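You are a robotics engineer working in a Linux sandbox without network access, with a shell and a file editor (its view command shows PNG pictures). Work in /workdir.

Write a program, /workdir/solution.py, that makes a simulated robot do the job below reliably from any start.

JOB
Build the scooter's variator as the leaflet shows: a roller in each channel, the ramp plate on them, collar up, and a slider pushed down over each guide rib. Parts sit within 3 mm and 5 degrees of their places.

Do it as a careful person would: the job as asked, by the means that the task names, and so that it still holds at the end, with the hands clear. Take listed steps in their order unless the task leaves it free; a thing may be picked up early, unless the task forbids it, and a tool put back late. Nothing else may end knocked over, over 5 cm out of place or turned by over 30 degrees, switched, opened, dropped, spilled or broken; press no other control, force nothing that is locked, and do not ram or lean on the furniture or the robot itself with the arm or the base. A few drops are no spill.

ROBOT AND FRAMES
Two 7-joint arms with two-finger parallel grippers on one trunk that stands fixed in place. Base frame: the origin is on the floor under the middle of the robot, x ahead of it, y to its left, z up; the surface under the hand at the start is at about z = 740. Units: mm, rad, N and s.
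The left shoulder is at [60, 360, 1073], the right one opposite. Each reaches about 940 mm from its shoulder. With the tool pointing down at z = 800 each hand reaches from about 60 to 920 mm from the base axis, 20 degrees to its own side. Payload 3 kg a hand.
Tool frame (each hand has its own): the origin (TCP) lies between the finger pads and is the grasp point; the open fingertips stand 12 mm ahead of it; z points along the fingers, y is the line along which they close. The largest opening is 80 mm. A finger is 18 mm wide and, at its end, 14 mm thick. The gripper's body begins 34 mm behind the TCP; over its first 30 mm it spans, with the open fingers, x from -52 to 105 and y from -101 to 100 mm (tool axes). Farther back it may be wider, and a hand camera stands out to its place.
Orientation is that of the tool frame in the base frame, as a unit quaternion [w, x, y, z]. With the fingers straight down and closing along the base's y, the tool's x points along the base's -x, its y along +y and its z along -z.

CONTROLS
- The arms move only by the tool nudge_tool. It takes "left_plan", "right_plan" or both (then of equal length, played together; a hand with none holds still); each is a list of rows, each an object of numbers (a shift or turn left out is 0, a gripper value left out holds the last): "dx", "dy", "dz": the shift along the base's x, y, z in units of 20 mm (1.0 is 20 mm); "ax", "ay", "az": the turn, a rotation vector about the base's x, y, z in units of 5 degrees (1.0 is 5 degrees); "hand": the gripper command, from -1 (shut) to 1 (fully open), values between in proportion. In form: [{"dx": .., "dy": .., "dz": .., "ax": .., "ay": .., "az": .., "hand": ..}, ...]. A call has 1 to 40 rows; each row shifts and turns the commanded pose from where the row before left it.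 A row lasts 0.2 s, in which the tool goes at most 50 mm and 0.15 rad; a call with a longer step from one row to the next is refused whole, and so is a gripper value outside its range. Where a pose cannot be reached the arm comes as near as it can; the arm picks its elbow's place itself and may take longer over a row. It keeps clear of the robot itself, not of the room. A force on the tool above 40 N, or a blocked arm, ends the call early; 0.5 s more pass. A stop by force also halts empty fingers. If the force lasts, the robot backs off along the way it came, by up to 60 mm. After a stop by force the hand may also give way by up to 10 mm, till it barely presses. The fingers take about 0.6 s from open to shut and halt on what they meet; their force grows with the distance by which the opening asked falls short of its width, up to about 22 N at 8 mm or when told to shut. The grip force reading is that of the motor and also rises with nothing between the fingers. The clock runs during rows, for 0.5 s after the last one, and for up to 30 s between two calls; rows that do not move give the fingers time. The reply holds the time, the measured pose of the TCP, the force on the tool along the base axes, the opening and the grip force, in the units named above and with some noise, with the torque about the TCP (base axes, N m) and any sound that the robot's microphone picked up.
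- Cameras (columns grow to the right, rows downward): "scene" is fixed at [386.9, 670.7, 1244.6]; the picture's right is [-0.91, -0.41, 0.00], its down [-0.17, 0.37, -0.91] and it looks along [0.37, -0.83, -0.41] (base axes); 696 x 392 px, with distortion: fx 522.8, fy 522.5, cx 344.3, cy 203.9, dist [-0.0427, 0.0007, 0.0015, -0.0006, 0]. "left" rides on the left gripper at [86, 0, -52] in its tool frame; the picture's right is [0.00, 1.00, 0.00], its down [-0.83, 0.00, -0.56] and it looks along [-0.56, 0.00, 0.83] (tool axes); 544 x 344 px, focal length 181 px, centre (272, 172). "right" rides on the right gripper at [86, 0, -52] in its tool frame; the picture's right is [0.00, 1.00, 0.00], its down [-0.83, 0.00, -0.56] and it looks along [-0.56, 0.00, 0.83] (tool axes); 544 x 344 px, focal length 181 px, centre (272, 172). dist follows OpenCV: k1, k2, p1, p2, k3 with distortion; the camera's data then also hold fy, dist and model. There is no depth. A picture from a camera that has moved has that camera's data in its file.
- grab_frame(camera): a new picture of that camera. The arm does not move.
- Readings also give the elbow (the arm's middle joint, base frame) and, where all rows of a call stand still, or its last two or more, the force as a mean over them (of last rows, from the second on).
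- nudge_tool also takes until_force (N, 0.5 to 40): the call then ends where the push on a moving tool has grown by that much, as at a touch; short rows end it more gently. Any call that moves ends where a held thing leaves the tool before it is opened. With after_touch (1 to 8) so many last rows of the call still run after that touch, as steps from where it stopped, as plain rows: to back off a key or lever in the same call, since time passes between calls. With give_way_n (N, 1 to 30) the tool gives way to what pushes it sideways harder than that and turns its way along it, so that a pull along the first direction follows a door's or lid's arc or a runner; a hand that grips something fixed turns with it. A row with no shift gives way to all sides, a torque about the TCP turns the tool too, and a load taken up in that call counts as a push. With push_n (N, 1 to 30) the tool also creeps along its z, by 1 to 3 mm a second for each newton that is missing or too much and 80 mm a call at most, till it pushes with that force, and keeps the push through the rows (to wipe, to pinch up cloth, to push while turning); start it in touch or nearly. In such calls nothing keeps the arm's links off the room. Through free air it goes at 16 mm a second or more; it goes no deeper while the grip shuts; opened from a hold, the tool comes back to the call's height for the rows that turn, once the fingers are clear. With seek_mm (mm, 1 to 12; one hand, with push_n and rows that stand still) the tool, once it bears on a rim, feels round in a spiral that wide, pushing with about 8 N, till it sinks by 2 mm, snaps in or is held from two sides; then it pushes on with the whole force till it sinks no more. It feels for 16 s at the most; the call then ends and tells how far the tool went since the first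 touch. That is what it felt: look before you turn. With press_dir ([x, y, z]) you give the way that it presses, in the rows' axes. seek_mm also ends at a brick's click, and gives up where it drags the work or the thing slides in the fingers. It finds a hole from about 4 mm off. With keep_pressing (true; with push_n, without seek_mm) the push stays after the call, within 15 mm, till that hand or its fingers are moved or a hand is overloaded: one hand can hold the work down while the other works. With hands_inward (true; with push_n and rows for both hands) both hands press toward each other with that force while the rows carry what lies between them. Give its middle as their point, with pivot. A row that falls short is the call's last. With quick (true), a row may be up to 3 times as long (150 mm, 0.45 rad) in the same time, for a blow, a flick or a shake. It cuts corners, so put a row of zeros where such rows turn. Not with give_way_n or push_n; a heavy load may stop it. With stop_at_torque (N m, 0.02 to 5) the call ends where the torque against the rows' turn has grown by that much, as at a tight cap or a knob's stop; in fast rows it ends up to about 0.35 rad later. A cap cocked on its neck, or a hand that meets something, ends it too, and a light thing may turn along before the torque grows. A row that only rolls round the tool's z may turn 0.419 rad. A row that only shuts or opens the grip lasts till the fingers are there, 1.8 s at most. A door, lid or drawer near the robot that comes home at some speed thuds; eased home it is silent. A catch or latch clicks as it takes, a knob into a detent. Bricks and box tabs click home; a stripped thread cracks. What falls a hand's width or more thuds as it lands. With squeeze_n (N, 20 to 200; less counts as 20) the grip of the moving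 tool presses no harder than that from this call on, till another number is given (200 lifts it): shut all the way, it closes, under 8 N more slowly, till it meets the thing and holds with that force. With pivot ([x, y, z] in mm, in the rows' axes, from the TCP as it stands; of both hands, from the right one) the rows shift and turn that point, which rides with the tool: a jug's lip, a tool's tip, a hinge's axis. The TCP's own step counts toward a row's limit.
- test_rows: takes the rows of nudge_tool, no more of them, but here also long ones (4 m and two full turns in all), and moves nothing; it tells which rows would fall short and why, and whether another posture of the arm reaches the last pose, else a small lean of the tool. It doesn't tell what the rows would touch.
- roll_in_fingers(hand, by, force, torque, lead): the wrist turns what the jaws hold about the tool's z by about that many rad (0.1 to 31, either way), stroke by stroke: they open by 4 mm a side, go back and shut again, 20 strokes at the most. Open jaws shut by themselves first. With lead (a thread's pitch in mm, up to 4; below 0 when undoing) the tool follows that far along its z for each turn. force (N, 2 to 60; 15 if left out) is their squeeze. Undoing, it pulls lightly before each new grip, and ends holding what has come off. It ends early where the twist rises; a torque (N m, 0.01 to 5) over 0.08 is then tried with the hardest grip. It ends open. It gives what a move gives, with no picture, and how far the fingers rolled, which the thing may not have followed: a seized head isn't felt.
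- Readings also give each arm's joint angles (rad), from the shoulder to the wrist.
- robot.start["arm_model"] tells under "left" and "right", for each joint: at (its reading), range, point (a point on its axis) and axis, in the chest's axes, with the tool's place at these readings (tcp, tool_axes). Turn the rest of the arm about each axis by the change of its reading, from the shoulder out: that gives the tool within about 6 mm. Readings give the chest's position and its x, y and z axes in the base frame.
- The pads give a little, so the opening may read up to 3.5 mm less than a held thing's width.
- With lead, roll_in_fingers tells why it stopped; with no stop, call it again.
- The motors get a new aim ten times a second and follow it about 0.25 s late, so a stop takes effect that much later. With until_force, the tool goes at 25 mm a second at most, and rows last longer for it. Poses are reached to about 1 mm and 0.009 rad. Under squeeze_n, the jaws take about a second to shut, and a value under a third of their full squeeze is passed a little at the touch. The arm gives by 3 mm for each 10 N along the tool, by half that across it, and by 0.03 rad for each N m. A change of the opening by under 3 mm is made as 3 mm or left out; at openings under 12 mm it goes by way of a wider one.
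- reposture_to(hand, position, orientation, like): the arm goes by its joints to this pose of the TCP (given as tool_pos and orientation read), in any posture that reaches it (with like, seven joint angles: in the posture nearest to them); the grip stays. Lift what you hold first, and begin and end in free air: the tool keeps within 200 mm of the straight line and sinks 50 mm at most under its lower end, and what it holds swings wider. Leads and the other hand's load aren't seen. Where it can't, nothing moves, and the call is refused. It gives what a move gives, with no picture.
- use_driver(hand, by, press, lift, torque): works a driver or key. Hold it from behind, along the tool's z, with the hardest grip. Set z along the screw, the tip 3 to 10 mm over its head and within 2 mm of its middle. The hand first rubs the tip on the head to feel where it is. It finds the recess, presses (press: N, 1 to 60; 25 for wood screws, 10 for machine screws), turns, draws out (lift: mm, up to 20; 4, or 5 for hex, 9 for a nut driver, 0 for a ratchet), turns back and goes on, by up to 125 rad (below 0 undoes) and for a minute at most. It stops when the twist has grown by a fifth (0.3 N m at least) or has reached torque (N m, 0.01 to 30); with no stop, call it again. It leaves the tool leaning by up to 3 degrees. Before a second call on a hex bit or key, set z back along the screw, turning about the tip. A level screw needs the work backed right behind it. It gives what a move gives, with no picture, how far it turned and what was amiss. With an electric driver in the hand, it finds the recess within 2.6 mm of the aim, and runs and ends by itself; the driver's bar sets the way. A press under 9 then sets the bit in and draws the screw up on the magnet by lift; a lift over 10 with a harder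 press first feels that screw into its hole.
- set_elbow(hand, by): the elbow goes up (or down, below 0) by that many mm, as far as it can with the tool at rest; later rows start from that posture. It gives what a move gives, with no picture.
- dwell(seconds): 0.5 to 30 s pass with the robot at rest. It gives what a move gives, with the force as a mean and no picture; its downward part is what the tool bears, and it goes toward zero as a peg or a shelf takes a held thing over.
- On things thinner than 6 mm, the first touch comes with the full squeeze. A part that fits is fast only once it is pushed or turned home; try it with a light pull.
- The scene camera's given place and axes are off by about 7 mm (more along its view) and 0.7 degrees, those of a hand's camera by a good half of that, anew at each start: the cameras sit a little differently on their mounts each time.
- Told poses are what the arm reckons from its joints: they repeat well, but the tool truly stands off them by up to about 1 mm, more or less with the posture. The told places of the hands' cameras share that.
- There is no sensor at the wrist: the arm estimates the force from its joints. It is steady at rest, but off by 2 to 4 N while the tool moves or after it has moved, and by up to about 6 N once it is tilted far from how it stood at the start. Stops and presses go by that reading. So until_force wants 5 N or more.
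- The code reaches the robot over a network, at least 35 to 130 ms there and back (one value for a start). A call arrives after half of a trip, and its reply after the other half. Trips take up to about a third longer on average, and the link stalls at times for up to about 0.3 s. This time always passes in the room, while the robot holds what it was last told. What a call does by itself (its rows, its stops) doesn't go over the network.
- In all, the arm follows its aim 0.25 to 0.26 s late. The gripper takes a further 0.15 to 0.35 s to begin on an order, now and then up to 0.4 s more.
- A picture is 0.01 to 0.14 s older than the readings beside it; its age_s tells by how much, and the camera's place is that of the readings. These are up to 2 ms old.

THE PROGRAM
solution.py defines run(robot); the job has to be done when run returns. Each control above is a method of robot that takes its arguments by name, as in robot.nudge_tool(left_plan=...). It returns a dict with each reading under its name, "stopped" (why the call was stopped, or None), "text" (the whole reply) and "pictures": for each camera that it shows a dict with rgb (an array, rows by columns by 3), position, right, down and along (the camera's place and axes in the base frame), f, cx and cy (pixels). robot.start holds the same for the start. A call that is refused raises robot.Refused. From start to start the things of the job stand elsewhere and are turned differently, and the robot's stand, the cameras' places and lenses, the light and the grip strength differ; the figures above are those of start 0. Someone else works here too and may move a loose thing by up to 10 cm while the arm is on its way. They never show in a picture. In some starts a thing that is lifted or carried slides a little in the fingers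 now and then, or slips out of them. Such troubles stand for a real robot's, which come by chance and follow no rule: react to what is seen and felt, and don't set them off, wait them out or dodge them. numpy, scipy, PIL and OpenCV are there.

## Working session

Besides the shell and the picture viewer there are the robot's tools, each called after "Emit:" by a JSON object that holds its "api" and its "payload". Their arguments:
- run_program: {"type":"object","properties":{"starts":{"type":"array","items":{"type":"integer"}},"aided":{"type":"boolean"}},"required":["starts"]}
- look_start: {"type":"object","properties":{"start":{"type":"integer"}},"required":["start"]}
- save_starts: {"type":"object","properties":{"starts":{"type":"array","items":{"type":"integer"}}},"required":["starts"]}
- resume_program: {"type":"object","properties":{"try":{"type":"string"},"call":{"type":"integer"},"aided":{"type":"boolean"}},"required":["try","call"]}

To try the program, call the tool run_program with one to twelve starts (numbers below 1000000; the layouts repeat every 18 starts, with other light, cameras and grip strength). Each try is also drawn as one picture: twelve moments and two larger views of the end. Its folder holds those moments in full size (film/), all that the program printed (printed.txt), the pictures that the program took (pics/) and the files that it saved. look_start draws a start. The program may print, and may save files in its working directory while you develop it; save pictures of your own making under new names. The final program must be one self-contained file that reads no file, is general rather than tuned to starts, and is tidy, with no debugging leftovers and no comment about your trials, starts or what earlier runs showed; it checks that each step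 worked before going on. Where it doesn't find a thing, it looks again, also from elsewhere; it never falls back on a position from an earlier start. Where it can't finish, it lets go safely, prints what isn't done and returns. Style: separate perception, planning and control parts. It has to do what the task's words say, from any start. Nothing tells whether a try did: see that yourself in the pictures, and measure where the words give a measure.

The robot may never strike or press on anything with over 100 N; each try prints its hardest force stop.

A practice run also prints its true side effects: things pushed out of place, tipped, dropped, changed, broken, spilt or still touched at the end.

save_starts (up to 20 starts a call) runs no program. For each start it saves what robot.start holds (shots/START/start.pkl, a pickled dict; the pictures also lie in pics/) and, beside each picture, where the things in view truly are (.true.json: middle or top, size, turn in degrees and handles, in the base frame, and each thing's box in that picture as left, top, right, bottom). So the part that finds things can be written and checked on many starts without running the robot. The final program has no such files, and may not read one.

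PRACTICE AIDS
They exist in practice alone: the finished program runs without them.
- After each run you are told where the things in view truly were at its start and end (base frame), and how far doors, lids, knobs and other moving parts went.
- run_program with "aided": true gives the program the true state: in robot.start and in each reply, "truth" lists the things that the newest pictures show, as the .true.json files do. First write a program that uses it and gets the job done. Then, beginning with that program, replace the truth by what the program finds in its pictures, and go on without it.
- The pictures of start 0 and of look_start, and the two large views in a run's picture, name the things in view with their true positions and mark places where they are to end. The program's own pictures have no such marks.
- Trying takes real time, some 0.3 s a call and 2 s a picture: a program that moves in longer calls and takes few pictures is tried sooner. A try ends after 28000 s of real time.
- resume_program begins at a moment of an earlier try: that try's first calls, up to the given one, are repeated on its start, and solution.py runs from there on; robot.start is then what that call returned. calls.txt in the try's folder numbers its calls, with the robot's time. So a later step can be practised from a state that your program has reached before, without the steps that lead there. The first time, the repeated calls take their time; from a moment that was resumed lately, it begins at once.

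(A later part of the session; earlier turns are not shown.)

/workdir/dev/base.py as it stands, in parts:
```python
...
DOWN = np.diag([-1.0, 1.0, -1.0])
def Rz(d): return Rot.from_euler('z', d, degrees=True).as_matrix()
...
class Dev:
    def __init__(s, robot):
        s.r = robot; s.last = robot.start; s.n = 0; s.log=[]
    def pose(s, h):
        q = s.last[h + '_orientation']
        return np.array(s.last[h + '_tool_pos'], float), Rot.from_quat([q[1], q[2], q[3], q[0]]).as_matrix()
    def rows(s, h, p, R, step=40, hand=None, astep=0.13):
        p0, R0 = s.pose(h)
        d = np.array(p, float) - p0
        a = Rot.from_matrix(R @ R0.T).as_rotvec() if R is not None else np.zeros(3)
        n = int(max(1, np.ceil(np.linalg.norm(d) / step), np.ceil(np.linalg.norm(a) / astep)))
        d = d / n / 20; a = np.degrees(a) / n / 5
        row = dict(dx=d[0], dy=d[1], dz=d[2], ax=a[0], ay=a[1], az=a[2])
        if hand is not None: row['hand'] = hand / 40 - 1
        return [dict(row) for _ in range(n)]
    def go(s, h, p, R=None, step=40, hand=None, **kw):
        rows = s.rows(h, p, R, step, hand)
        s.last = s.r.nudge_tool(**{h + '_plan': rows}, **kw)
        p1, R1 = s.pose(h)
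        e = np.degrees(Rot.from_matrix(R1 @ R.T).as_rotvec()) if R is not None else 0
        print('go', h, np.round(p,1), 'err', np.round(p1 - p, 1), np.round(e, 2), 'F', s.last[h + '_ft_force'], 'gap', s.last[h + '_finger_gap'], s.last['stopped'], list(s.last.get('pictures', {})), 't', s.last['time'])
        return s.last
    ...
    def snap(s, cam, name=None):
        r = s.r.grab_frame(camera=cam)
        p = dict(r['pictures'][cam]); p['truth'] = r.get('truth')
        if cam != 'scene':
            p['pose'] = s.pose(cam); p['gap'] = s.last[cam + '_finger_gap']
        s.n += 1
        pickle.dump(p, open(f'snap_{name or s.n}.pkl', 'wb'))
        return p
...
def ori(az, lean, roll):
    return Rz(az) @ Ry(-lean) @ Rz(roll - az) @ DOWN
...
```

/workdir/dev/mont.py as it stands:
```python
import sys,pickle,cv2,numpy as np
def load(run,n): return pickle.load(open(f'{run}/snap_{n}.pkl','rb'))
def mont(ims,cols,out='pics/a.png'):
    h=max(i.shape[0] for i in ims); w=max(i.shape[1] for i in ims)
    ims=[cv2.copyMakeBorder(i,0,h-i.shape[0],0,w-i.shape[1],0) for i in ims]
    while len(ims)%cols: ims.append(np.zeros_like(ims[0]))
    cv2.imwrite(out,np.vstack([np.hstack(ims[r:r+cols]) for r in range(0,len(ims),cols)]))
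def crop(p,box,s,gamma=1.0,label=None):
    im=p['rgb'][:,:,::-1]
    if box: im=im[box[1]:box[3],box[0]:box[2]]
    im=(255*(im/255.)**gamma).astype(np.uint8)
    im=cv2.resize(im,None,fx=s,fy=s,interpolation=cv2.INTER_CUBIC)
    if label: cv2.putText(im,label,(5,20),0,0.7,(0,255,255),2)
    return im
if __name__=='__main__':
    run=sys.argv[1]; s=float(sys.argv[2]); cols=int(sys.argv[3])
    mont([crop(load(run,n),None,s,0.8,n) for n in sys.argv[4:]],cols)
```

```bash
cd /workdir; grep -E "^go|right joints|right_joint" runs/003_start0/printed.txt | head -24 | cut -c1-150; python3 dev/mont.py runs/003_start0 1.8 2 p1 p3 p4 p7 p9 p10
```

```text
go left [ 500  400 1060] err [-0.6 -0.2  0.3] [-0.23 -0.11 -0.11] F [2.0, -0.8, -3.2] gap 79.9 None [] t 1.6
go right [ 700 -100  950] err [-0.1  0.7  0.7] [-0.11  0.11  0.  ] F [-0.5, -2.0, 1.7] gap 79.9 None [] t 3.5
go right [800 -50 845] err [ 0.1 -1.1  1.1] [-0.01  0.09 -0.11] F [0.4, -0.6, 2.1] gap 79.9 None [] t 4.9
go right [769 -50 845] err [-1.1 -0.1 -1.9] [ 0.11 -0.49 -0.13] F [0.5, 0.2, 2.7] gap 79.9 None [] t 5.8
go right [845 -50 835] err [0.4 0.1 1.4] [-0.32  0.22  0.08] F [-1.0, -0.5, 1.3] gap 79.9 None [] t 7.0
go right [800 -50 860] err [-0.1  0.3 -1.5] [ 0.2  -0.27  0.12] F [-2.5, -0.8, 1.0] gap 79.9 None [] t 8.1
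go right [769 -10 845] err [ 0.7 -0.2  1.4] [-0.21  0.16  0.07] F [-0.4, -1.1, 1.6] gap 79.9 None [] t 11.2
go right [769 -50 845] err [-0.7  1.3  0.3] [-0.04 -0.01 -0.  ] F [0.6, -2.4, 0.8] gap 79.9 None [] t 12.2
go right [769 -50 860] err [ 1.1 -0.9 -0.7] [ 0.12 -0.03 -0.22] F [0.6, -1.1, -1.0] gap 79.9 None [] t 15.5
go right [ 769 -100  845] err [-0.8  0.8  0.1] [ 0.    0.   -0.16] F [0.4, -1.1, 1.5] gap 79.9 None [] t 18.6
go right [ 769 -130  825] err [ 0.5 -0.2  0.2] [ 0.   -0.16  0.08] F [0.8, -1.4, 1.5] gap 79.9 None [] t 19.7
right_joint angles: [0.469, 0.935, -0.22, 1.293, 0.218, 0.934, 1.777]
right joints allow a turn about the tool's z of: [0.349, -5.934]
go right [720 -50 845] err [ 25.8 -43.8 -10.9] [ 0.13 -0.11 42.87] F [1.8, -1.8, 1.4] gap 79.9 None [] t 21.7
right_joint angles: [1.138, 1.581, -1.508, 1.285, 1.566, 1.506, 2.073]
right joints allow a turn about the tool's z of: [0.0, -5.585]
go right [690 -50 825] err [ 55.5 -43.8   8.9] [ 0.12 -0.24 53.08] F [2.0, -0.9, 1.7] gap 79.9 None [] t 22.6
go right [690 -50 860] err [ 55.5 -43.8 -26.2] [-15.59  31.28  51.39] F [1.9, -0.9, 1.6] gap 79.9 None [] t 23.5
go right [726.8 -50.  853.8] err [ 18.7 -43.8 -20. ] [-15.59  31.28  51.39] F [1.9, -0.9, 1.7] gap 79.9 None [] t 24.3
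go right [660 -50 860] err [ 0.  -0.2  0.2] [ 0.16 -0.32 -0.16] F [0.5, 0.0, 0.1] gap 79.9 None [] t 25.9
go right [660 -50 860] err [-0.3  0.7 -0.2] [-0.23 -0.11  0.23] F [1.0, -0.8, 1.4] gap 79.9 None [] t 29.2
go right [598.1 -60.9 840. ] err [ 0.1 -0.7  0.7] [-0.03 -0.16 -0.35] F [-0.2, -0.7, 1.3] gap 79.9 None [] t 32.8
go right [598.1 -60.9 772. ] err [ 0.4  0.3 -0.6] [ 0.22  0.29 -0.03] F [1.8, 1.3, 1.5] gap 79.9 None [] t 33.8
go right [620.  -4. 787.] err [ 0.3 -0.4  1.2] [-0.38  0.15 -0.19] F [-0.8, -2.0, 0.3] gap 79.9 None [] t 34.8
```

View /workdir/pics/a.png

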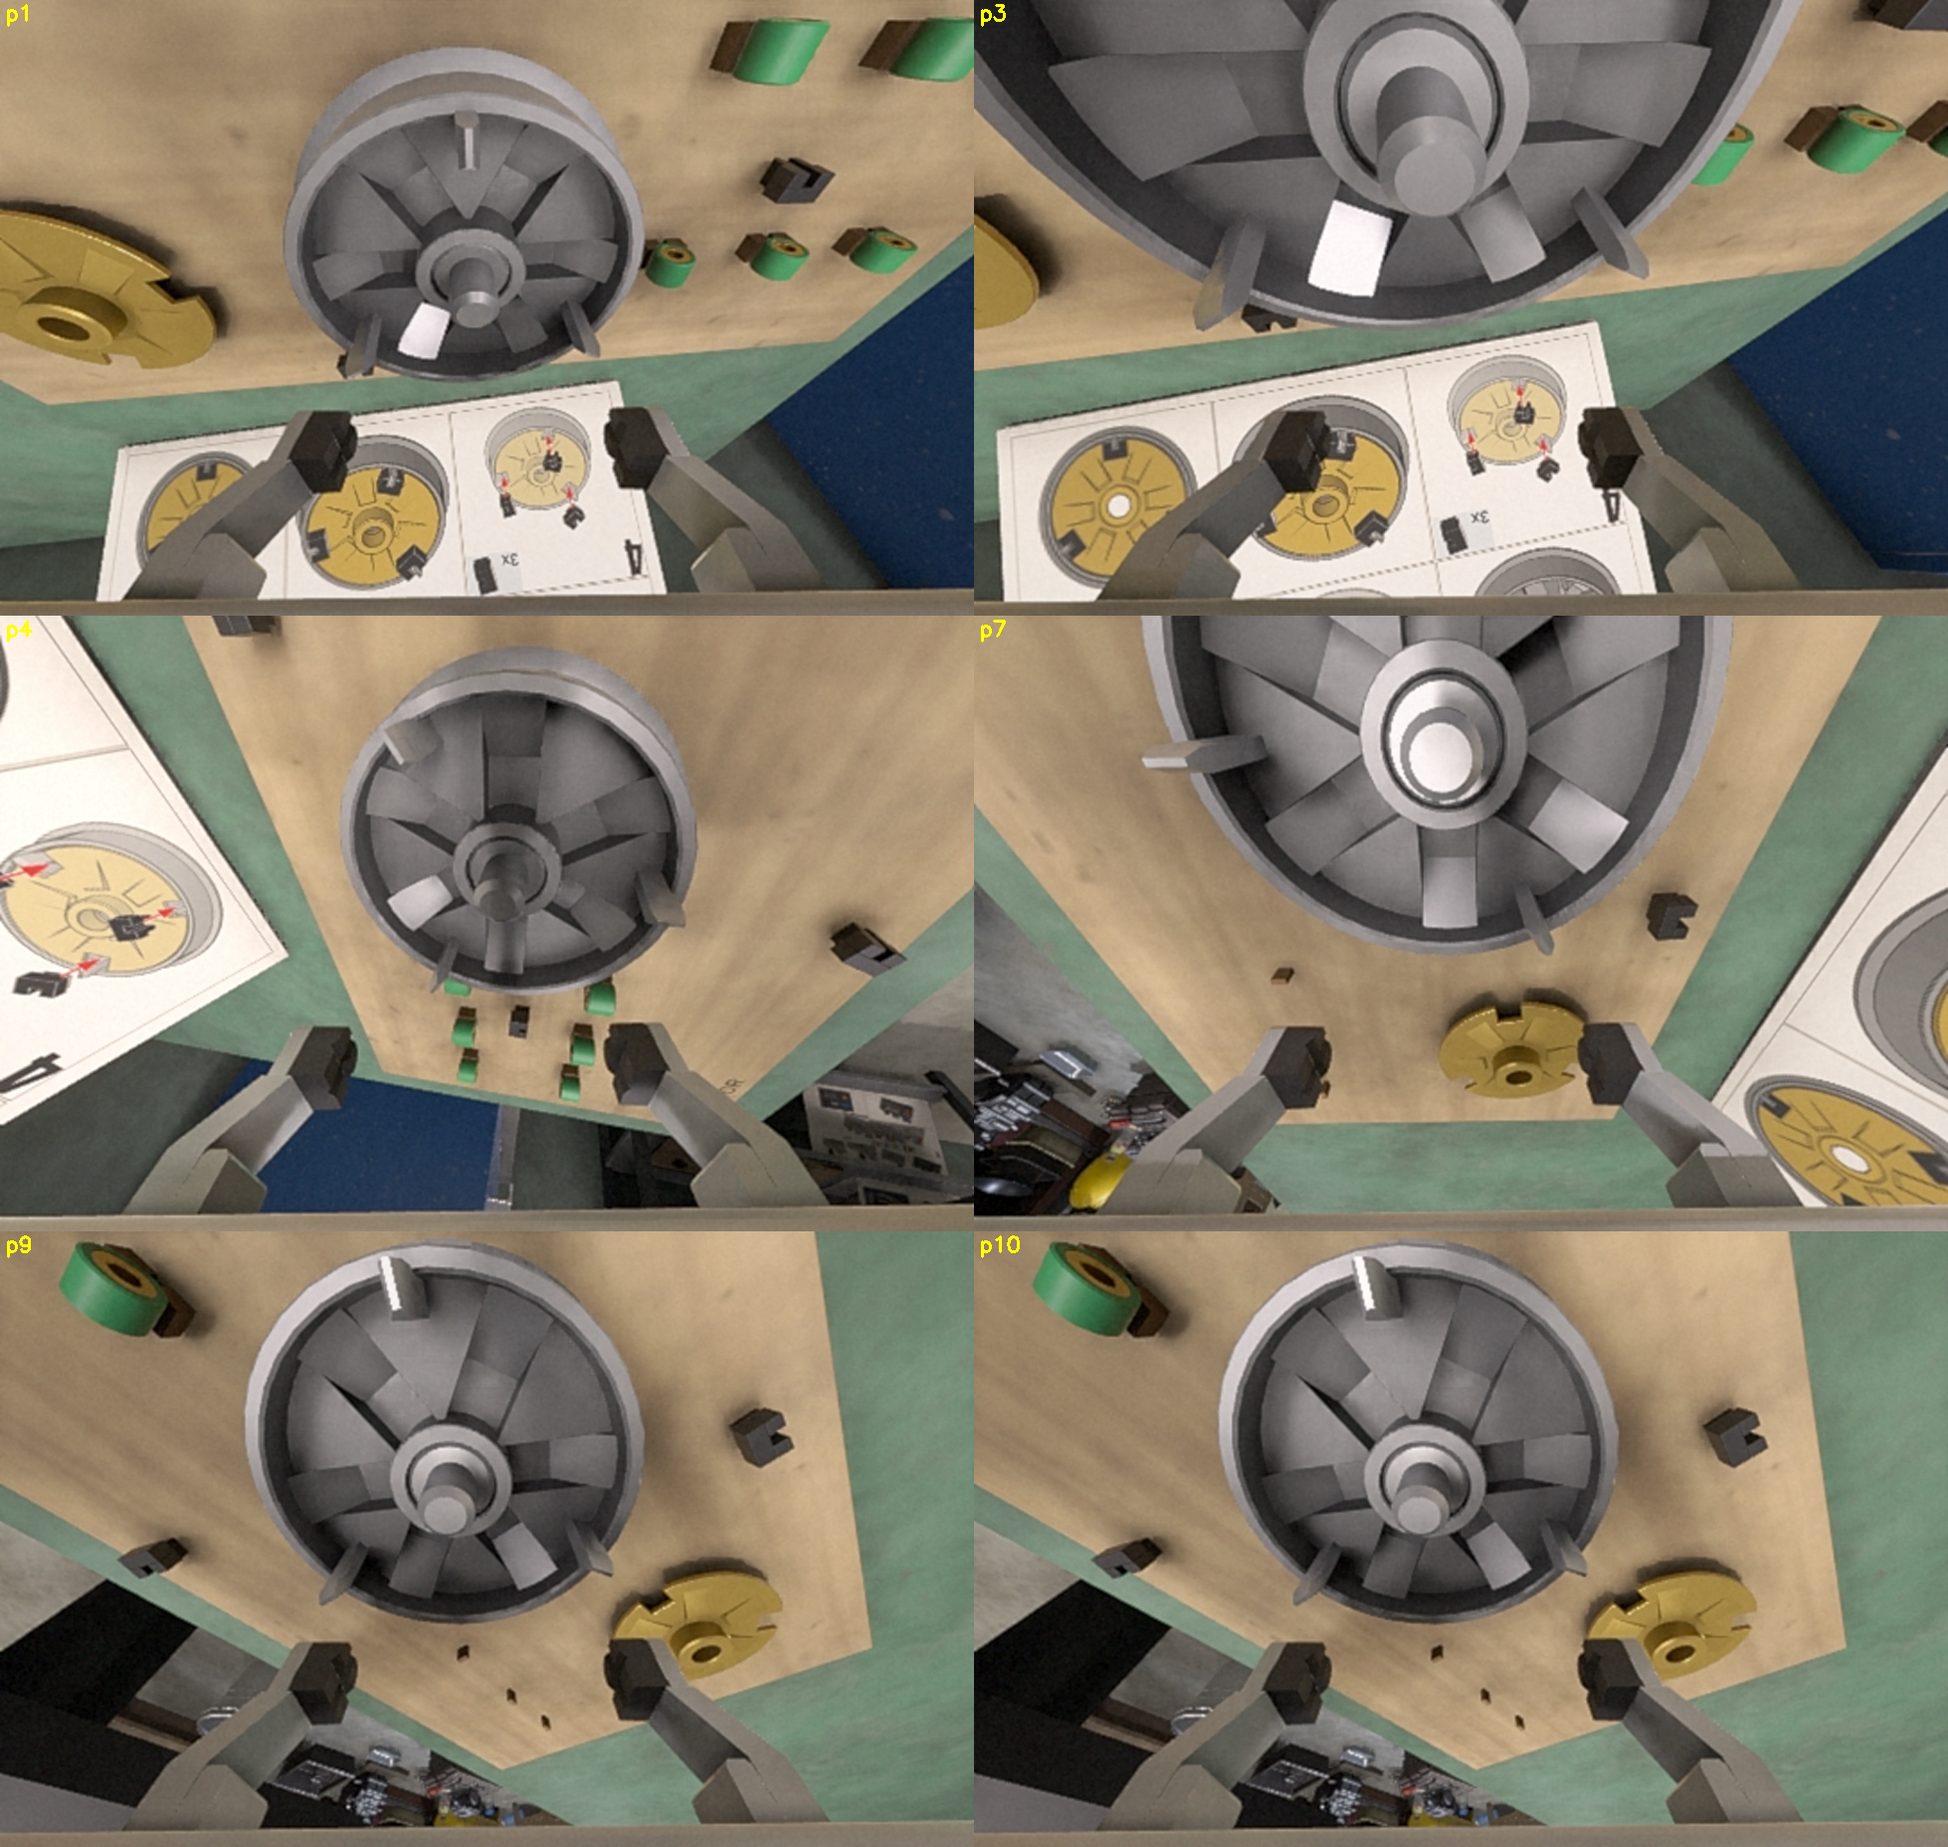

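```bash
cd /workdir; cat > dev/geo.py <<'EOF'
import numpy as np
def proj(p,X):
    X=np.asarray(X,float)-p['position']
    z=X@p['along']
    return np.stack([p['cx']+p['f']*(X@p['right'])/z,p['cy']+p['f']*(X@p['down'])/z],-1)
def ray(p,uv):
    uv=np.asarray(uv,float)
    return p['along']+np.multiply.outer((uv[...,0]-p['cx'])/p['f'],p['right'])+np.multiply.outer((uv[...,1]-p['cy'])/p['f'],p['down'])
EOF
cd dev; python3 -c "
from mont import *; from geo import *
ims=[]
for n in ['s0','s1','s2','s3','s4','t0','t1','t2','t3','t4']:
    p=load('../runs/003_start0',n); u,v=proj(p,[620,-4,762]).astype(int)
    r=45 if n[0]=='s' else 30
    ims.append(crop(p,[u-r,max(v-r,0),u+r,v+r],180/r,0.5,n))
mont(ims,5,'../pics/a.png')
"
```

```text
(no output)
```

View /workdir/pics/a.png

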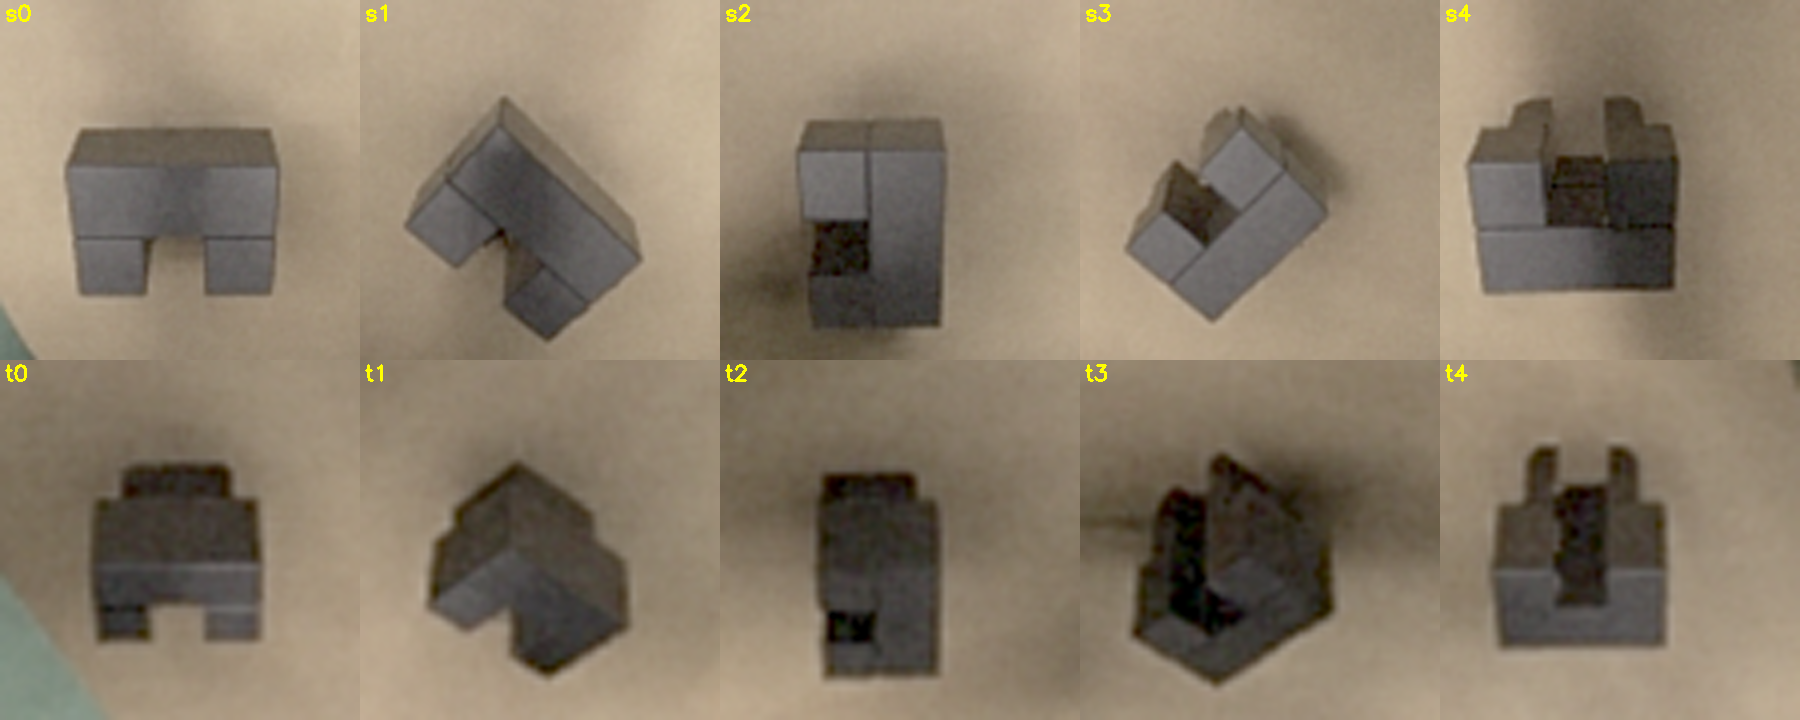

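```bash
cd /workdir/dev; cat > ba.py <<'EOF'
from mont import *; from geo import *
from scipy.spatial.transform import Rotation as Rot
from scipy.optimize import least_squares
def fix(p,m):
    q=dict(p); C=np.stack([p['right'],p['down'],p['along']],1)
    u,_,vt=np.linalg.svd(C); C=u@vt
    q['position']=p['position']+C@m[:3]
    C=C@Rot.from_rotvec(np.radians(m[3:6])).as_matrix()
    q['right'],q['down'],q['along']=C.T
    if len(m)>6: q['f']=p['f']*(1+m[6])
    return q
def tri(p,a,q,b):
    d1=ray(p,a); d2=ray(q,b); d1/=np.linalg.norm(d1,axis=-1,keepdims=True); d2/=np.linalg.norm(d2,axis=-1,keepdims=True)
    w=q['position']-p['position']; c=(d1*d2).sum(-1); e=d1@w; f=d2@w
    t1=(e-c*f)/(1-c*c); t2=(c*e-f)/(1-c*c)
    A=p['position']+d1*t1[...,None]; B=q['position']+d2*t2[...,None]
    n=np.cross(d1,d2); n/=np.linalg.norm(n,axis=-1,keepdims=True)
    return (A+B)/2,((A-B)*n).sum(-1),t1,t2
if __name__=='__main__':
    names='p1 p2 p3 p4 p5 p6 p7 p9 s0 t0 s4 t4 s3 t3'.split()
    P=[load('../runs/003_start0',n) for n in names]
    for p in P:
        t,R=p['pose']; print(np.round(R.T@(p['position']-t),2),np.round(R.T@p['along'],4),p['age_s'],p['f'])
    sift=cv2.SIFT_create(contrastThreshold=0.01)
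    F=[]
    for p in P:
        g=cv2.resize(cv2.cvtColor(p['rgb'],cv2.COLOR_RGB2GRAY),None,fx=2,fy=2,interpolation=cv2.INTER_CUBIC)
        k,d=sift.detectAndCompute(g,None); F.append((np.array([x.pt for x in k])/2-0.25-0.125,d))
    M=[]
    for i in range(len(P)):
        for j in range(i):
            if np.linalg.norm(P[i]['position']-P[j]['position'])<20: continue
            m=[a for a,b in cv2.BFMatcher().knnMatch(F[i][1],F[j][1],k=2) if a.distance<0.7*b.distance]
            if len(m)<3: continue
            a=F[i][0][[x.queryIdx for x in m]]; b=F[j][0][[x.trainIdx for x in m]]
            X,e,t1,t2=tri(P[i],a,P[j],b)
            ok=(abs(e)<8)&(t1>30)&(t2>30)&(t1<600)&(np.linalg.norm(a-b,axis=1)>4)&(X[:,2]>730)
            if ok.sum()>2: M.append((i,j,a[ok],b[ok]))
    print([(names[i],names[j],len(a)) for i,j,a,b in M])
    for off in (0,0.5):
      def res(m):
        Q=[fix(p,m) for p in P]; r=[]
        for i,j,a,b in M:
            X,e,t1,t2=tri(Q[i],a+off,Q[j],b+off); r.append(e/(t1+t2)*2*181)
        return np.concatenate(r+[m[:3]/4*.3,m[3:6]/.4*.3])
      s=least_squares(res,np.zeros(6),loss='cauchy',f_scale=0.5)
      print(off,np.round(s.x,2),np.median(abs(s.fun)),np.median(abs(res(np.zeros(6)))),np.sqrt(np.diag(np.linalg.inv(s.jac.T@s.jac)))*.4)
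EOF
python3 ba.py
```

```text
[ 8.541e+01  5.000e-02 -5.187e+01] [-5.649e-01 -7.000e-04  8.252e-01] 0.103 180.7
[ 85.35   0.15 -52.42] [-5.637e-01  4.000e-04  8.260e-01] 0.109 180.7
[ 85.29  -0.1  -51.52] [-5.655e-01  3.000e-04  8.247e-01] 0.099 180.7
[ 86.39  -1.21 -52.25] [-0.561  -0.002   0.8278] 0.117 180.7
[ 87.18  -1.61 -52.04] [-0.5609 -0.0019  0.8279] 0.124 180.7
[ 86.5    1.46 -52.5 ] [-0.5635  0.0021  0.8262] 0.115 180.7
[ 86.4    1.27 -52.3 ] [-5.636e-01 -6.000e-04  8.260e-01] 0.128 180.7
[ 87.21   1.06 -51.91] [-5.633e-01  7.000e-04  8.263e-01] 0.11 180.7
[ 86.68   1.42 -52.16] [-5.632e-01 -1.000e-04  8.263e-01] 0.105 180.7
[ 87.36   0.84 -52.23] [-0.561   0.0018  0.8279] 0.121 180.7
[ 86.06  -0.99 -51.82] [-5.621e-01 -7.000e-04  8.271e-01] 0.122 180.7
[ 86.27  -1.31 -52.12] [-0.5613 -0.0016  0.8275] 0.105 180.7
[ 85.38  -0.69 -52.25] [-5.637e-01 -7.000e-04  8.260e-01] 0.118 180.7
[ 85.46  -0.31 -52.64] [-5.622e-01 -3.000e-04  8.270e-01] 0.124 180.7
[('p2', 'p1', 226), ('p3', 'p1', 170), ('p3', 'p2', 102), ('p4', 'p1', 21), ('p4', 'p2', 13), ('p4', 'p3', 11), ('p5', 'p1', 33), ('p5', 'p2', 14), ('p5', 'p3', 18), ('p5', 'p4', 181), ('p6', 'p1', 14), ('p6', 'p2', 13), ('p6', 'p4', 6), ('p6', 'p5', 15), ('p7', 'p1', 21), ('p7', 'p2', 5), ('p7', 'p3', 4), ('p7', 'p4', 12), ('p7', 'p5', 16), ('p7', 'p6', 108), ('p9', 'p3', 3), ('p9', 'p4', 5), ('p9', 'p5', 11), ('p9', 'p6', 31), ('p9', 'p7', 15), ('t0', 'p4', 3), ('t0', 's0', 4), ('s4', 's0', 6), ('s4', 't0', 3), ('t4', 'p5', 4), ('t4', 's0', 6), ('t4', 't0', 5), ('t4', 's4', 28), ('s3', 's4', 6), ('s3', 't4', 7), ('t3', 's4', 3), ('t3', 't4', 19), ('t3', 's3', 18)]
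0 [ 2.3  -2.22  1.55 -0.09  0.12  0.7 ] 0.2636663842648205 0.44721068429086697 [0.08642756 0.39365032 0.47832363 0.03965831 0.03464838 0.04409329]
0.5 [ 2.33 -1.92  1.2   0.01 -0.01  0.77] 0.27392144755103054 0.4743672023922529 [0.08891207 0.39471752 0.47877382 0.04010078 0.03503628 0.044384  ]
```

```bash
cd /workdir; python3 - <<'EOF'
s=open('dev/base.py').read()
s=s.replace("""        r = s.r.grab_frame(camera=cam)
""","""        s.r.dwell(seconds=0.5)
        r = s.r.grab_frame(camera=cam); s.last = {**s.last, **r}
""")
s=s.replace("""        p0, R0 = s.pose(h)
        d = np.array(p, float) - p0
""","""        p0, R0 = s.cmd[h]
        s.cmd[h] = (np.array(p, float), R if R is not None else R0)
        d = np.array(p, float) - p0
""")
s=s.replace("s.n = 0; s.log=[]","s.n = 0; s.log=[]; s.cmd={h:s.pose(h) for h in ('left','right')}; s.quiet=False")
s=s.replace("""        e = np.degrees(Rot""","""        if s.last['stopped'] or np.linalg.norm(p1-p)>4: s.cmd[h]=(p1,R1)
        e = np.degrees(Rot""")
s=s.replace("list(s.last.get('pictures', {})), ","")
open('dev/base.py','w').write(s)
EOF
cat > dev/e3.py <<'EOF'
def run(robot):
    d = Dev(robot)
    d.go('left',[500,400,1060],DOWN)
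    h='right'
    d.go(h,[700,-100,950],DOWN)
    R=ori(25,12,0)
    d.go(h,[790,-50,845],R)
    for i in range(3):
        d.last=robot.dwell(seconds=0.5); print(d.last['right_tool_pos'],d.last['right_orientation'],d.last['right_ft_force'])
    print(robot.grab_frame(camera='right')['text'])
    for k in [1,2,3,4,3,2,1,0]:
        d.go(h,[790+0.25*k,-50+0.25*k,845+.25*k],R)
        d.last=robot.dwell(seconds=0.5); print(np.round(np.array(d.last['right_tool_pos'])-[790,-50,845],1),d.last['right_orientation'],d.last['right_ft_force'])
    print(robot.test_rows(right_plan=[dict(dx=4,dy=4)])['text'])
    print(robot.test_rows(right_plan=[dict(dx=-4,az=-30)]))
    c=np.array([769,-50,0.])
    k=0
    for roll,lean,offs in [(0,12,[(10,845),(50,840)]),(45,12,[(10,845),(50,840)]),(90,12,[(10,845),(50,840)]),(140,12,[(10,845),(60,845)]),(180,20,[(10,845),(70,845)]),(90,10,[]),(0,10,[]),(-45,10,[(10,845),(50,840)]),(-90,10,[(10,845),(60,840)])]:
        R=ori(25,lean,roll); u=Rz(roll)@[1,0,0]
        d.go(h,c+u*10+[0,0,850],R)
        for o,z in offs:
            d.go(h,c+u*o+[0,0,z],R); d.snap(h,f'p{k}'); k+=1
    d.go(h,[804,-215,880],ori(10,10,0))
    c=np.array([804,-215,0.]); k=0
    for roll,lean,offs in [(-60,5,[(0,810),(40,805)]),(0,5,[(0,810),(40,805)]),(60,5,[(-10,835),(20,835)])]:
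        R=ori(10,lean,roll); u=Rz(roll)@[1,0,0]
        d.go(h,c+[0,0,850],R)
        for o,z in offs:
            d.go(h,c+u*o+[0,0,z],R); d.snap(h,f'q{k}'); k+=1
        d.go(h,c+[0,0,850],R)
    d.go(h,[700,-215,850],DOWN)
    d.go(h,[700,-215,775],DOWN); d.snap(h,'q6')
    d.go(h,[620,-215,800],DOWN); d.snap(h,'q7')
    d.go(h,[600,-200,1000],DOWN)
EOF
cat dev/base.py dev/e3.py > solution.py
```

```text
(no output)
```

Emit:
{"api": "run_program", "payload": {"starts": [0], "aided": true}}

```text
start 0: the program ran to its end; ended at 108 s after 109 calls; force stops 0; side effects: none; picture: runs/004_start0/film.png
truly, at the start (base frame, mm): roller weight middle [799.0, 155.0, 768.0], turned -90.0 degrees; roller weight middle [799.0, 100.0, 768.0], turned -90.0 degrees; roller weight middle [799.0, 45.0, 768.0], turned -90.0 degrees; roller weight middle [719.0, 155.0, 768.0], turned -90.0 degrees; roller weight middle [719.0, 100.0, 768.0], turned -90.0 degrees; roller weight middle [719.0, 45.0, 768.0], turned -90.0 degrees; ramp plate middle [804.0, -215.0, 771.0], turned -50.0 degrees; guide slider middle [762.0, 84.0, 762.0], turned 179.0 degrees; guide slider middle [860.0, -117.0, 762.0], turned 4.0 degrees; guide slider middle [620.0, -4.0, 762.0], turned -111.0 degrees; variator pulley middle [769.0, -50.0, 799.0], turned -90.0 degrees; variator board middle [744.0, -50.0, 780.0], turned -90.0 degrees
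truly, at the end (base frame, mm): roller weight middle [799.0, 155.0, 768.0], turned -90.0 degrees; roller weight middle [799.0, 100.0, 768.0], turned -90.0 degrees; roller weight middle [799.0, 45.0, 768.0], turned -90.0 degrees; roller weight middle [719.0, 155.0, 768.0], turned -90.0 degrees; roller weight middle [719.0, 100.0, 768.0], turned -90.0 degrees; roller weight middle [719.0, 45.0, 768.0], turned -90.0 degrees; ramp plate middle [804.0, -215.0, 771.0], turned -50.0 degrees; guide slider middle [762.0, 84.0, 762.0], turned 179.0 degrees; guide slider middle [860.0, -117.0, 762.0], turned 4.0 degrees; guide slider middle [620.0, -4.0, 762.0], turned -111.0 degrees; variator pulley middle [769.0, -50.0, 799.0], turned -90.0 degrees; variator board middle [744.0, -50.0, 780.0], turned -90.0 degrees
 [776.1 -57.1 850. ] err [ 0.1  0.2 -0.3] [ 0.19 -0.35  0.12] F [1.2, -1.2, 0.5] gap 79.9 None t 61.1
go right [776.1 -57.1 845. ] err [ 0.1  0.4 -0.4] [ 0.24 -0.24  0.02] F [0.4, -1.6, 0.4] gap 79.9 None t 61.9
go right [804.4 -85.4 840. ] err [ 0.1  0.8 -0.1] [0.12 0.06 0.02] F [-0.3, -1.4, 2.9] gap 79.9 None t 64.0
go right [769. -60. 850.] err [ 0.   0.6 -0.5] [ 0.08 -0.1  -0.08] F [1.1, -1.0, 2.4] gap 79.9 None t 67.2
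go right [769. -60. 845.] err [ 0.   0.7 -0.7] [ 0.06 -0.12  0.16] F [1.2, 0.4, 2.4] gap 79.9 None t 68.0
go right [ 769. -110.  840.] err [-0.3  0.3 -0.3] [ 0.06 -0.12  0.16] F [-1.2, 1.5, 2.1] gap 79.9 None t 70.9
go right [ 804 -215  880] err [0.2 0.4 0.5] [ 0.3  -0.03  0.37] F [-0.1, 0.8, -0.5] gap 79.9 None t 75.4
go right [ 804. -215.  850.] err [ 0.  -0.1 -0.6] [ 0.05 -0.11  0.2 ] F [-0.2, -0.8, 0.3] gap 79.9 None t 78.5
go right [ 804. -215.  810.] err [-0.2 -0.3  0.3] [ 0.05 -0.11  0.2 ] F [1.3, -1.3, 0.0] gap 79.9 None t 79.4
go right [ 824.  -249.6  805. ] err [-0.2  0.5 -0.3] [ 0.11 -0.02  0.3 ] F [1.0, -0.1, 1.8] gap 79.9 None t 81.7
go right [ 804. -215.  850.] err [-0.2 -0.5 -0.9] [ 0.05 -0.11  0.2 ] F [-0.7, -0.9, 0.6] gap 79.9 None t 83.8
go right [ 804. -215.  850.] err [-0.6 -0.1  0.3] [ 0.16 -0.23  0.01] F [0.2, -0.7, 1.8] gap 79.9 None t 86.2
go right [ 804. -215.  810.] err [-0.2  0.3 -0.2] [ 0.28 -0.23 -0.1 ] F [1.4, -2.4, 0.5] gap 79.9 None t 87.2
go right [ 844. -215.  805.] err [-0.7 -0.1  0.3] [ 0.17  0.11 -0.11] F [0.7, -1.0, 1.6] gap 79.9 None t 89.3
go right [ 804. -215.  850.] err [-0.3 -0.6  0.4] [ 0.17 -0.12 -0.11] F [2.0, 1.7, 2.3] gap 79.9 None t 91.6
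go right [ 804. -215.  850.] err [-0.5  0.2  0.1] [ 0.05 -0.11  0.06] F [0.2, -0.1, 1.4] gap 79.9 None t 94.0
go right [ 799.  -223.7  835. ] err [0.  0.3 0.7] [ 0.11 -0.2  -0.09] F [-0.8, -0.2, 1.2] gap 79.9 None t 94.8
go right [ 814.  -197.7  835. ] err [-0.2 -0.8 -0.2] [-0.  -0.  -0.1] F [1.5, -1.6, 0.1] gap 79.9 None t 96.7
go right [ 804. -215.  850.] err [-0.5 -0.3  0.5] [ 0.09  0.05 -0.04] F [-0.4, -1.5, 1.2] gap 79.9 None t 98.8
go right [ 700 -215  850] err [-0.3  0.   0.3] [0.23 0.   0.11] F [1.3, -0.7, 1.9] gap 79.9 None t 101.2
go right [ 700 -215  775] err [-0.8 -0.1  0.2] [0.23 0.11 0.11] F [0.7, -1.7, 0.9] gap 79.9 None t 102.3
go right [ 620 -215  800] err [-0.5 -0.5 -0.2] [ 0.34 -0.11  0.11] F [-0.5, -0.7, 0.5] gap 79.9 None t 104.8
go right [ 600 -200 1000] err [-0.5 -0.2  0. ] [0.23 0.   0.11] F [-1.2, -0.2, -1.2] gap 79.9 None t 107.7
```

```bash
cd /workdir; head -62 runs/004_start0/printed.txt | cut -c1-330 | grep -v "^left"
```

```text
go left [ 500  400 1060] err [-0.7 -0.2  0. ] [-0.23 -0.11  0.  ] F [2.5, -0.5, -2.4] gap 79.9 None t 1.6
go right [ 700 -100  950] err [ 0.2  0.1 -0.1] [-0.11  0.11  0.  ] F [-0.6, -2.0, 1.4] gap 79.9 None t 3.5
go right [790 -50 845] err [-0.5  0.6 -0.2] [-0.13  0.32 -0.11] F [0.9, -1.3, 1.0] gap 79.9 None t 5.1
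[789.5, -49.5, 845.1] [0.093, 0.001, 0.995, 0.044] [0.7, -1.1, 1.5]
[789.5, -49.5, 845.1] [0.093, 0.001, 0.995, 0.044] [0.7, -1.2, 1.4]
[789.5, -49.5, 845.1] [0.093, 0.001, 0.995, 0.044] [0.7, -1.2, 1.5]
taken
go right [790.2 -49.8 845.2] err [-0.8  0.2 -0.1] [-0.01  0.21 -0.11] F [0.8, -1.2, 1.5] gap 79.9 None t 9.2
[-0.5  0.5  0.1] [0.093, 0.001, 0.995, 0.044] [0.8, -1.2, 1.5]
go right [790.5 -49.5 845.5] err [-0.5  0.  -0.3] [-0.01  0.21 -0.11] F [0.2, -1.2, 1.7] gap 79.9 None t 11.0
[0.1 0.4 0.3] [0.093, 0.001, 0.995, 0.044] [0.2, -1.2, 1.6]
go right [790.8 -49.2 845.8] err [-0.6 -0.4 -0.5] [-0.01  0.21 -0.11] F [0.2, -1.1, 1.6] gap 79.9 None t 12.9
[0.1 0.4 0.3] [0.093, 0.001, 0.995, 0.044] [0.2, -1.2, 1.6]
go right [791. -49. 846.] err [-0.9 -0.6 -0.7] [-0.01  0.21 -0.11] F [0.2, -1.1, 1.6] gap 79.9 None t 14.8
[0.1 0.4 0.3] [0.093, 0.001, 0.995, 0.044] [0.2, -1.1, 1.6]
go right [790.8 -49.2 845.8] err [-0.6 -0.4 -0.5] [-0.01  0.21 -0.11] F [0.1, -1.1, 1.6] gap 79.9 None t 16.6
[0.1 0.4 0.3] [0.093, 0.001, 0.995, 0.044] [0.2, -1.1, 1.6]
go right [790.5 -49.5 845.5] err [-0.4 -0.1 -0.2] [-0.01  0.21 -0.11] F [0.2, -1.1, 1.6] gap 79.9 None t 18.4
[0.1 0.4 0.3] [0.093, 0.001, 0.995, 0.044] [0.2, -1.1, 1.6]
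go right [790.2 -49.8 845.2] err [-0.1  0.1  0. ] [-0.01  0.21 -0.11] F [0.2, -1.2, 1.6] gap 79.9 None t 20.3
[0.1 0.4 0.3] [0.093, 0.001, 0.995, 0.044] [0.3, -1.2, 1.6]
go right [790. -50. 845.] err [0.1 0.4 0.3] [-0.01  0.21 -0.11] F [0.3, -1.2, 1.6] gap 79.9 None t 22.1
[0.1 0.4 0.3] [0.093, 0.001, 0.995, 0.044] [0.3, -1.2, 1.6]
right hand would fall short: row 1 (row 1: the arm is stretched; short by 55.0 mm and 0.0 rad; no clear posture reaches the last pose from here)
{'stopped': None, 'text': 'right hand would fall short: row 1 (row 1: joint 7 at its end (1 is at the shoulder); short by 17.0 mm and 0.576 rad; another posture of the arm reaches the last pose)', 'right hand would fall short': 'row 1 (row 1: joint 7 at its end (1 is at the shoulder); short by 17.0 mm and 0.576 rad; another post
go right [779. -50. 850.] err [-1.1  0.1  0. ] [-0.01 -0.02 -0.12] F [-0.1, -1.7, 0.6] gap 79.9 None t 24.2
go right [779. -50. 845.] err [-0.7  0.4  0.5] [-0.01  0.09 -0.11] F [0.2, -1.8, 1.3] gap 79.9 None t 25.0
go right [819. -50. 840.] err [-0.5  0.2  0.4] [-0.02  0.2   0.01] F [0.0, -1.0, 2.7] gap 79.9 None t 27.2
go right [776.1 -42.9 850. ] err [ 0.1 -0.1  0.1] [-0.11  0.01  0.28] F [0.5, -1.0, 2.3] gap 79.9 None t 30.3
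go right [776.1 -42.9 845. ] err [-0.1 -0.2 -0.1] [-0.08  0.02  0.03] F [-0.8, -0.5, 2.2] gap 79.9 None t 31.1
go right [804.4 -14.6 840. ] err [-0.3 -0.4  0.1] [-0.03  0.17  0.15] F [0.1, -0.1, 0.4] gap 79.9 None t 33.2
go right [769. -40. 850.] err [-0.3 -0.3  0. ] [-0.05 -0.17  0.15] F [0.5, -1.2, 1.1] gap 79.9 None t 36.4
go right [769. -40. 845.] err [-0.5  0.   0. ] [ 0.04 -0.09  0.  ] F [-1.0, -0.8, 1.6] gap 79.9 None t 37.2
go right [769.   0. 840.] err [-0.7 -0.1 -0.8] [-0.03  0.01 -0.08] F [-1.3, -1.4, 2.3] gap 79.9 None t 39.3
go right [761.3 -43.6 850. ] err [-0.8  0.7 -0.1] [ 0.18 -0.1   0.41] F [-0.1, -1.1, 2.0] gap 79.9 None t 42.5
go right [761.3 -43.6 845. ] err [-0.1  0.6 -0.2] [0.25 0.02 0.06] F [-0.7, -1.4, 2.0] gap 79.9 None t 43.3
go right [723.  -11.4 845. ] err [-0.4 -0.5 -0.9] [ 0.08 -0.16 -0.01] F [0.3, -2.5, 1.3] gap 79.9 None t 45.6
go right [759. -50. 850.] err [-0.5  0.3 -0.7] [-0.38  0.05 -0.06] F [-1.1, -2.0, 1.7] gap 79.9 None t 48.7
go right [759. -50. 845.] err [-0.6  0.8 -0.6] [-0.37  0.05 -0.17] F [-0.4, -1.6, 2.3] gap 79.9 None t 49.5
go right [699. -50. 845.] err [-0.9 -0.3 -0.6] [-0.27 -0.18 -0.06] F [0.4, 0.4, 2.7] gap 79.9 None t 51.6
go right [769. -40. 850.] err [-0.7  1.5 -0.8] [-0.07  0.07 -0.25] F [1.5, -0.4, 1.9] gap 79.9 None t 56.0
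go right [779. -50. 850.] err [ 0.   0.7 -0.5] [ 0.15  0.01 -0.22] F [-0.4, -2.0, 1.1] gap 79.9 None t 59.1
go right [776.1 -57.1 850. ] err [ 0.1  0.2 -0.3] [ 0.19 -0.35  0.12] F [1.2, -1.2, 0.5] gap 79.9 None t 61.1
go right [776.1 -57.1 845. ] err [ 0.1  0.4 -0.4] [ 0.24 -0.24  0.02] F [0.4, -1.6, 0.4] gap 79.9 None t 61.9
go right [804.4 -85.4 840. ] err [ 0.1  0.8 -0.1] [0.12 0.06 0.02] F [-0.3, -1.4, 2.9] gap 79.9 None t 64.0
go right [769. -60. 850.] err [ 0.   0.6 -0.5] [ 0.08 -0.1  -0.08] F [1.1, -1.0, 2.4] gap 79.9 None t 67.2
go right [769. -60. 845.] err [ 0.   0.7 -0.7] [ 0.06 -0.12  0.16] F [1.2, 0.4, 2.4] gap 79.9 None t 68.0
go right [ 769. -110.  840.] err [-0.3  0.3 -0.3] [ 0.06 -0.12  0.16] F [-1.2, 1.5, 2.1] gap 79.9 None t 70.9
go right [ 804 -215  880] err [0.2 0.4 0.5] [ 0.3  -0.03  0.37] F [-0.1, 0.8, -0.5] gap 79.9 None t 75.4
go right [ 804. -215.  850.] err [ 0.  -0.1 -0.6] [ 0.05 -0.11  0.2 ] F [-0.2, -0.8, 0.3] gap 79.9 None t 78.5
go right [ 804. -215.  810.] err [-0.2 -0.3  0.3] [ 0.05 -0.11  0.2 ] F [1.3, -1.3, 0.0] gap 79.9 None t 79.4
go right [ 824.  -249.6  805. ] err [-0.2  0.5 -0.3] [ 0.11 -0.02  0.3 ] F [1.0, -0.1, 1.8] gap 79.9 None t 81.7
go right [ 804. -215.  850.] err [-0.2 -0.5 -0.9] [ 0.05 -0.11  0.2 ] F [-0.7, -0.9, 0.6] gap 79.9 None t 83.8
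go right [ 804. -215.  850.] err [-0.6 -0.1  0.3] [ 0.16 -0.23  0.01] F [0.2, -0.7, 1.8] gap 79.9 None t 86.2
go right [ 804. -215.  810.] err [-0.2  0.3 -0.2] [ 0.28 -0.23 -0.1 ] F [1.4, -2.4, 0.5] gap 79.9 None t 87.2
go right [ 844. -215.  805.] err [-0.7 -0.1  0.3] [ 0.17  0.11 -0.11] F [0.7, -1.0, 1.6] gap 79.9 None t 89.3
go right [ 804. -215.  850.] err [-0.3 -0.6  0.4] [ 0.17 -0.12 -0.11] F [2.0, 1.7, 2.3] gap 79.9 None t 91.6
go right [ 804. -215.  850.] err [-0.5  0.2  0.1] [ 0.05 -0.11  0.06] F [0.2, -0.1, 1.4] gap 79.9 None t 94.0
go right [ 799.  -223.7  835. ] err [0.  0.3 0.7] [ 0.11 -0.2  -0.09] F [-0.8, -0.2, 1.2] gap 79.9 None t 94.8
go right [ 814.  -197.7  835. ] err [-0.2 -0.8 -0.2] [-0.  -0.  -0.1] F [1.5, -1.6, 0.1] gap 79.9 None t 96.7
go right [ 804. -215.  850.] err [-0.5 -0.3  0.5] [ 0.09  0.05 -0.04] F [-0.4, -1.5, 1.2] gap 79.9 None t 98.8
go right [ 700 -215  850] err [-0.3  0.   0.3] [0.23 0.   0.11] F [1.3, -0.7, 1.9] gap 79.9 None t 101.2
```

```bash
cd /workdir/dev; cat > ba2.py <<'EOF'
from ba import *
from scipy.sparse import lil_matrix
names=[f'p{i}' for i in range(14)]+[f'q{i}' for i in range(8)]
P=[load('../runs/004_start0',n) for n in names]
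print(np.round([p['pose'][1].T@(p['position']-p['pose'][0]) for p in P],1).tolist())
sift=cv2.SIFT_create(contrastThreshold=0.01)
F=[]
for p in P:
    g=cv2.resize(cv2.cvtColor(p['rgb'],cv2.COLOR_RGB2GRAY),None,fx=2,fy=2,interpolation=cv2.INTER_CUBIC)
    k,d=sift.detectAndCompute(g,None); F.append((np.array([x.pt for x in k])/2-0.25-0.125,d))
M=[]
for i in range(len(P)):
    for j in range(i):
        if np.linalg.norm(P[i]['position']-P[j]['position'])<20: continue
        m=[a for a,b in cv2.BFMatcher().knnMatch(F[i][1],F[j][1],k=2) if a.distance<0.7*b.distance]
        if len(m)<3: continue
        a=F[i][0][[x.queryIdx for x in m]]; b=F[j][0][[x.trainIdx for x in m]]
        X,e,t1,t2=tri(P[i],a,P[j],b)
        ok=(abs(e)<8)&(t1>30)&(t2>30)&(t1<600)&(np.linalg.norm(a-b,axis=1)>4)&(X[:,2]>730)
        if ok.sum()>2: M.append((i,j,a[ok][:60],b[ok][:60]))
print(len(M),sum(len(m[2]) for m in M))
def fromtool(p):
    t,R=p['pose']; q=dict(p); q['position']=t+R@[86,0,-52]; a=np.array([-.563,0,.8264]); q['along']=R@a; q['right']=R[:,1]; q['down']=np.cross(q['along'],q['right']); return q
for lab,PP in (('cam',P),('tool',[fromtool(p) for p in P])):
  for off in (0,0.5):
    def res(m):
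        Q=[fix(p,m) for p in PP]; r=[]
        for i,j,a,b in M:
            X,e,t1,t2=tri(Q[i],a+off,Q[j],b+off); r.append(e/(t1+t2)*2*181)
        return np.concatenate(r+[m[:3]/4*.3,m[3:6]/.4*.3])
    s=least_squares(res,np.zeros(7),loss='cauchy',f_scale=0.5)
    print(lab,off,np.round(s.x,3),np.median(abs(s.fun)),s.cost,np.round(np.sqrt(np.diag(np.linalg.inv(s.jac.T@s.jac)))*.4,3))
EOF
python3 ba2.py
```

```text
[[85.4, -0.3, -51.7], [85.1, -0.4, -51.6], [85.3, -0.9, -52.2], [85.4, -0.3, -52.3], [86.3, -1.2, -52.0], [86.1, -1.3, -52.5], [87.2, -0.6, -52.0], [87.3, -1.2, -51.9], [87.8, -0.0, -51.9], [88.1, -0.1, -51.4], [85.8, 1.0, -52.2], [85.4, 0.4, -52.3], [86.4, 1.3, -52.3], [86.5, 1.3, -51.9], [85.8, 1.2, -52.2], [85.5, 1.2, -52.2], [85.1, -0.1, -52.5], [85.4, 0.1, -52.3], [86.8, -1.1, -52.0], [85.7, -1.0, -51.9], [85.2, -0.3, -52.1], [85.5, 0.4, -52.9]]
153 3357
cam 0 [ 2.257 -0.912 -0.04  -0.214  0.22   0.599 -0.   ] 0.35427775852076265 662.9503609418571 [0.046 0.273 0.55  0.031 0.015 0.02  0.002]
cam 0.5 [ 2.133e+00 -8.870e-01 -3.300e-01 -1.240e-01  1.260e-01  6.600e-01
 -1.000e-03] 0.3424383235677671 658.6626862542511 [0.044 0.249 0.52  0.029 0.015 0.019 0.001]
tool 0 [ 2.065 -2.561 -2.425 -0.524  0.358  0.37   0.022] 0.4525610829142542 695.2368867288326 [0.048 0.299 0.537 0.031 0.016 0.02  0.002]
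tool 0.5 [ 1.955 -2.362 -2.799 -0.424  0.265  0.429  0.021] 0.46069795305916095 695.5687508655004 [0.055 0.246 0.41  0.026 0.017 0.02  0.001]
```

```bash
cd /workdir/dev; cat > rect.py <<'EOF'
from ba import *
M0=np.array([2.13,-.89,-.33,-.124,.126,.66])
def ortho(p,c,half,s,gamma=0.8,U=(0,-1,0),V=(-1,0,0),grid=10):
    n=int(2*half*s); g=(np.arange(n)+.5)/s-half
    X=np.array(c,float)+g[None,:,None]*np.array(U)+g[:,None,None]*np.array(V)
    uv=(proj(p,X)-0.5).astype(np.float32)
    im=cv2.remap(p['rgb'][:,:,::-1],uv[...,0],uv[...,1],cv2.INTER_CUBIC)
    im=(255*(im/255.)**gamma).astype(np.uint8)
    for a in np.arange(-(half//grid)*grid,half+1,grid):
        for b in np.arange(-(half//grid)*grid,half+1,grid):
            cv2.circle(im,(int((a+half)*s),int((b+half)*s)),1,(0,0,255),-1)
    return im
if __name__=='__main__':
    ims=[]
    for n in ['p1','p5','p9']:
        p=fix(load('../runs/004_start0',n),M0)
        ims.append(crop(p,[130,0,420,240],2.2,0.8,n))
    for n in ['p1','p5','p9']:
        p=fix(load('../runs/004_start0',n),M0)
        ims.append(ortho(p,[769,-50,805],58,5.5))
    mont(ims,3,'../pics/a.png')
EOF
python3 rect.py
```

```text
(no output)
```

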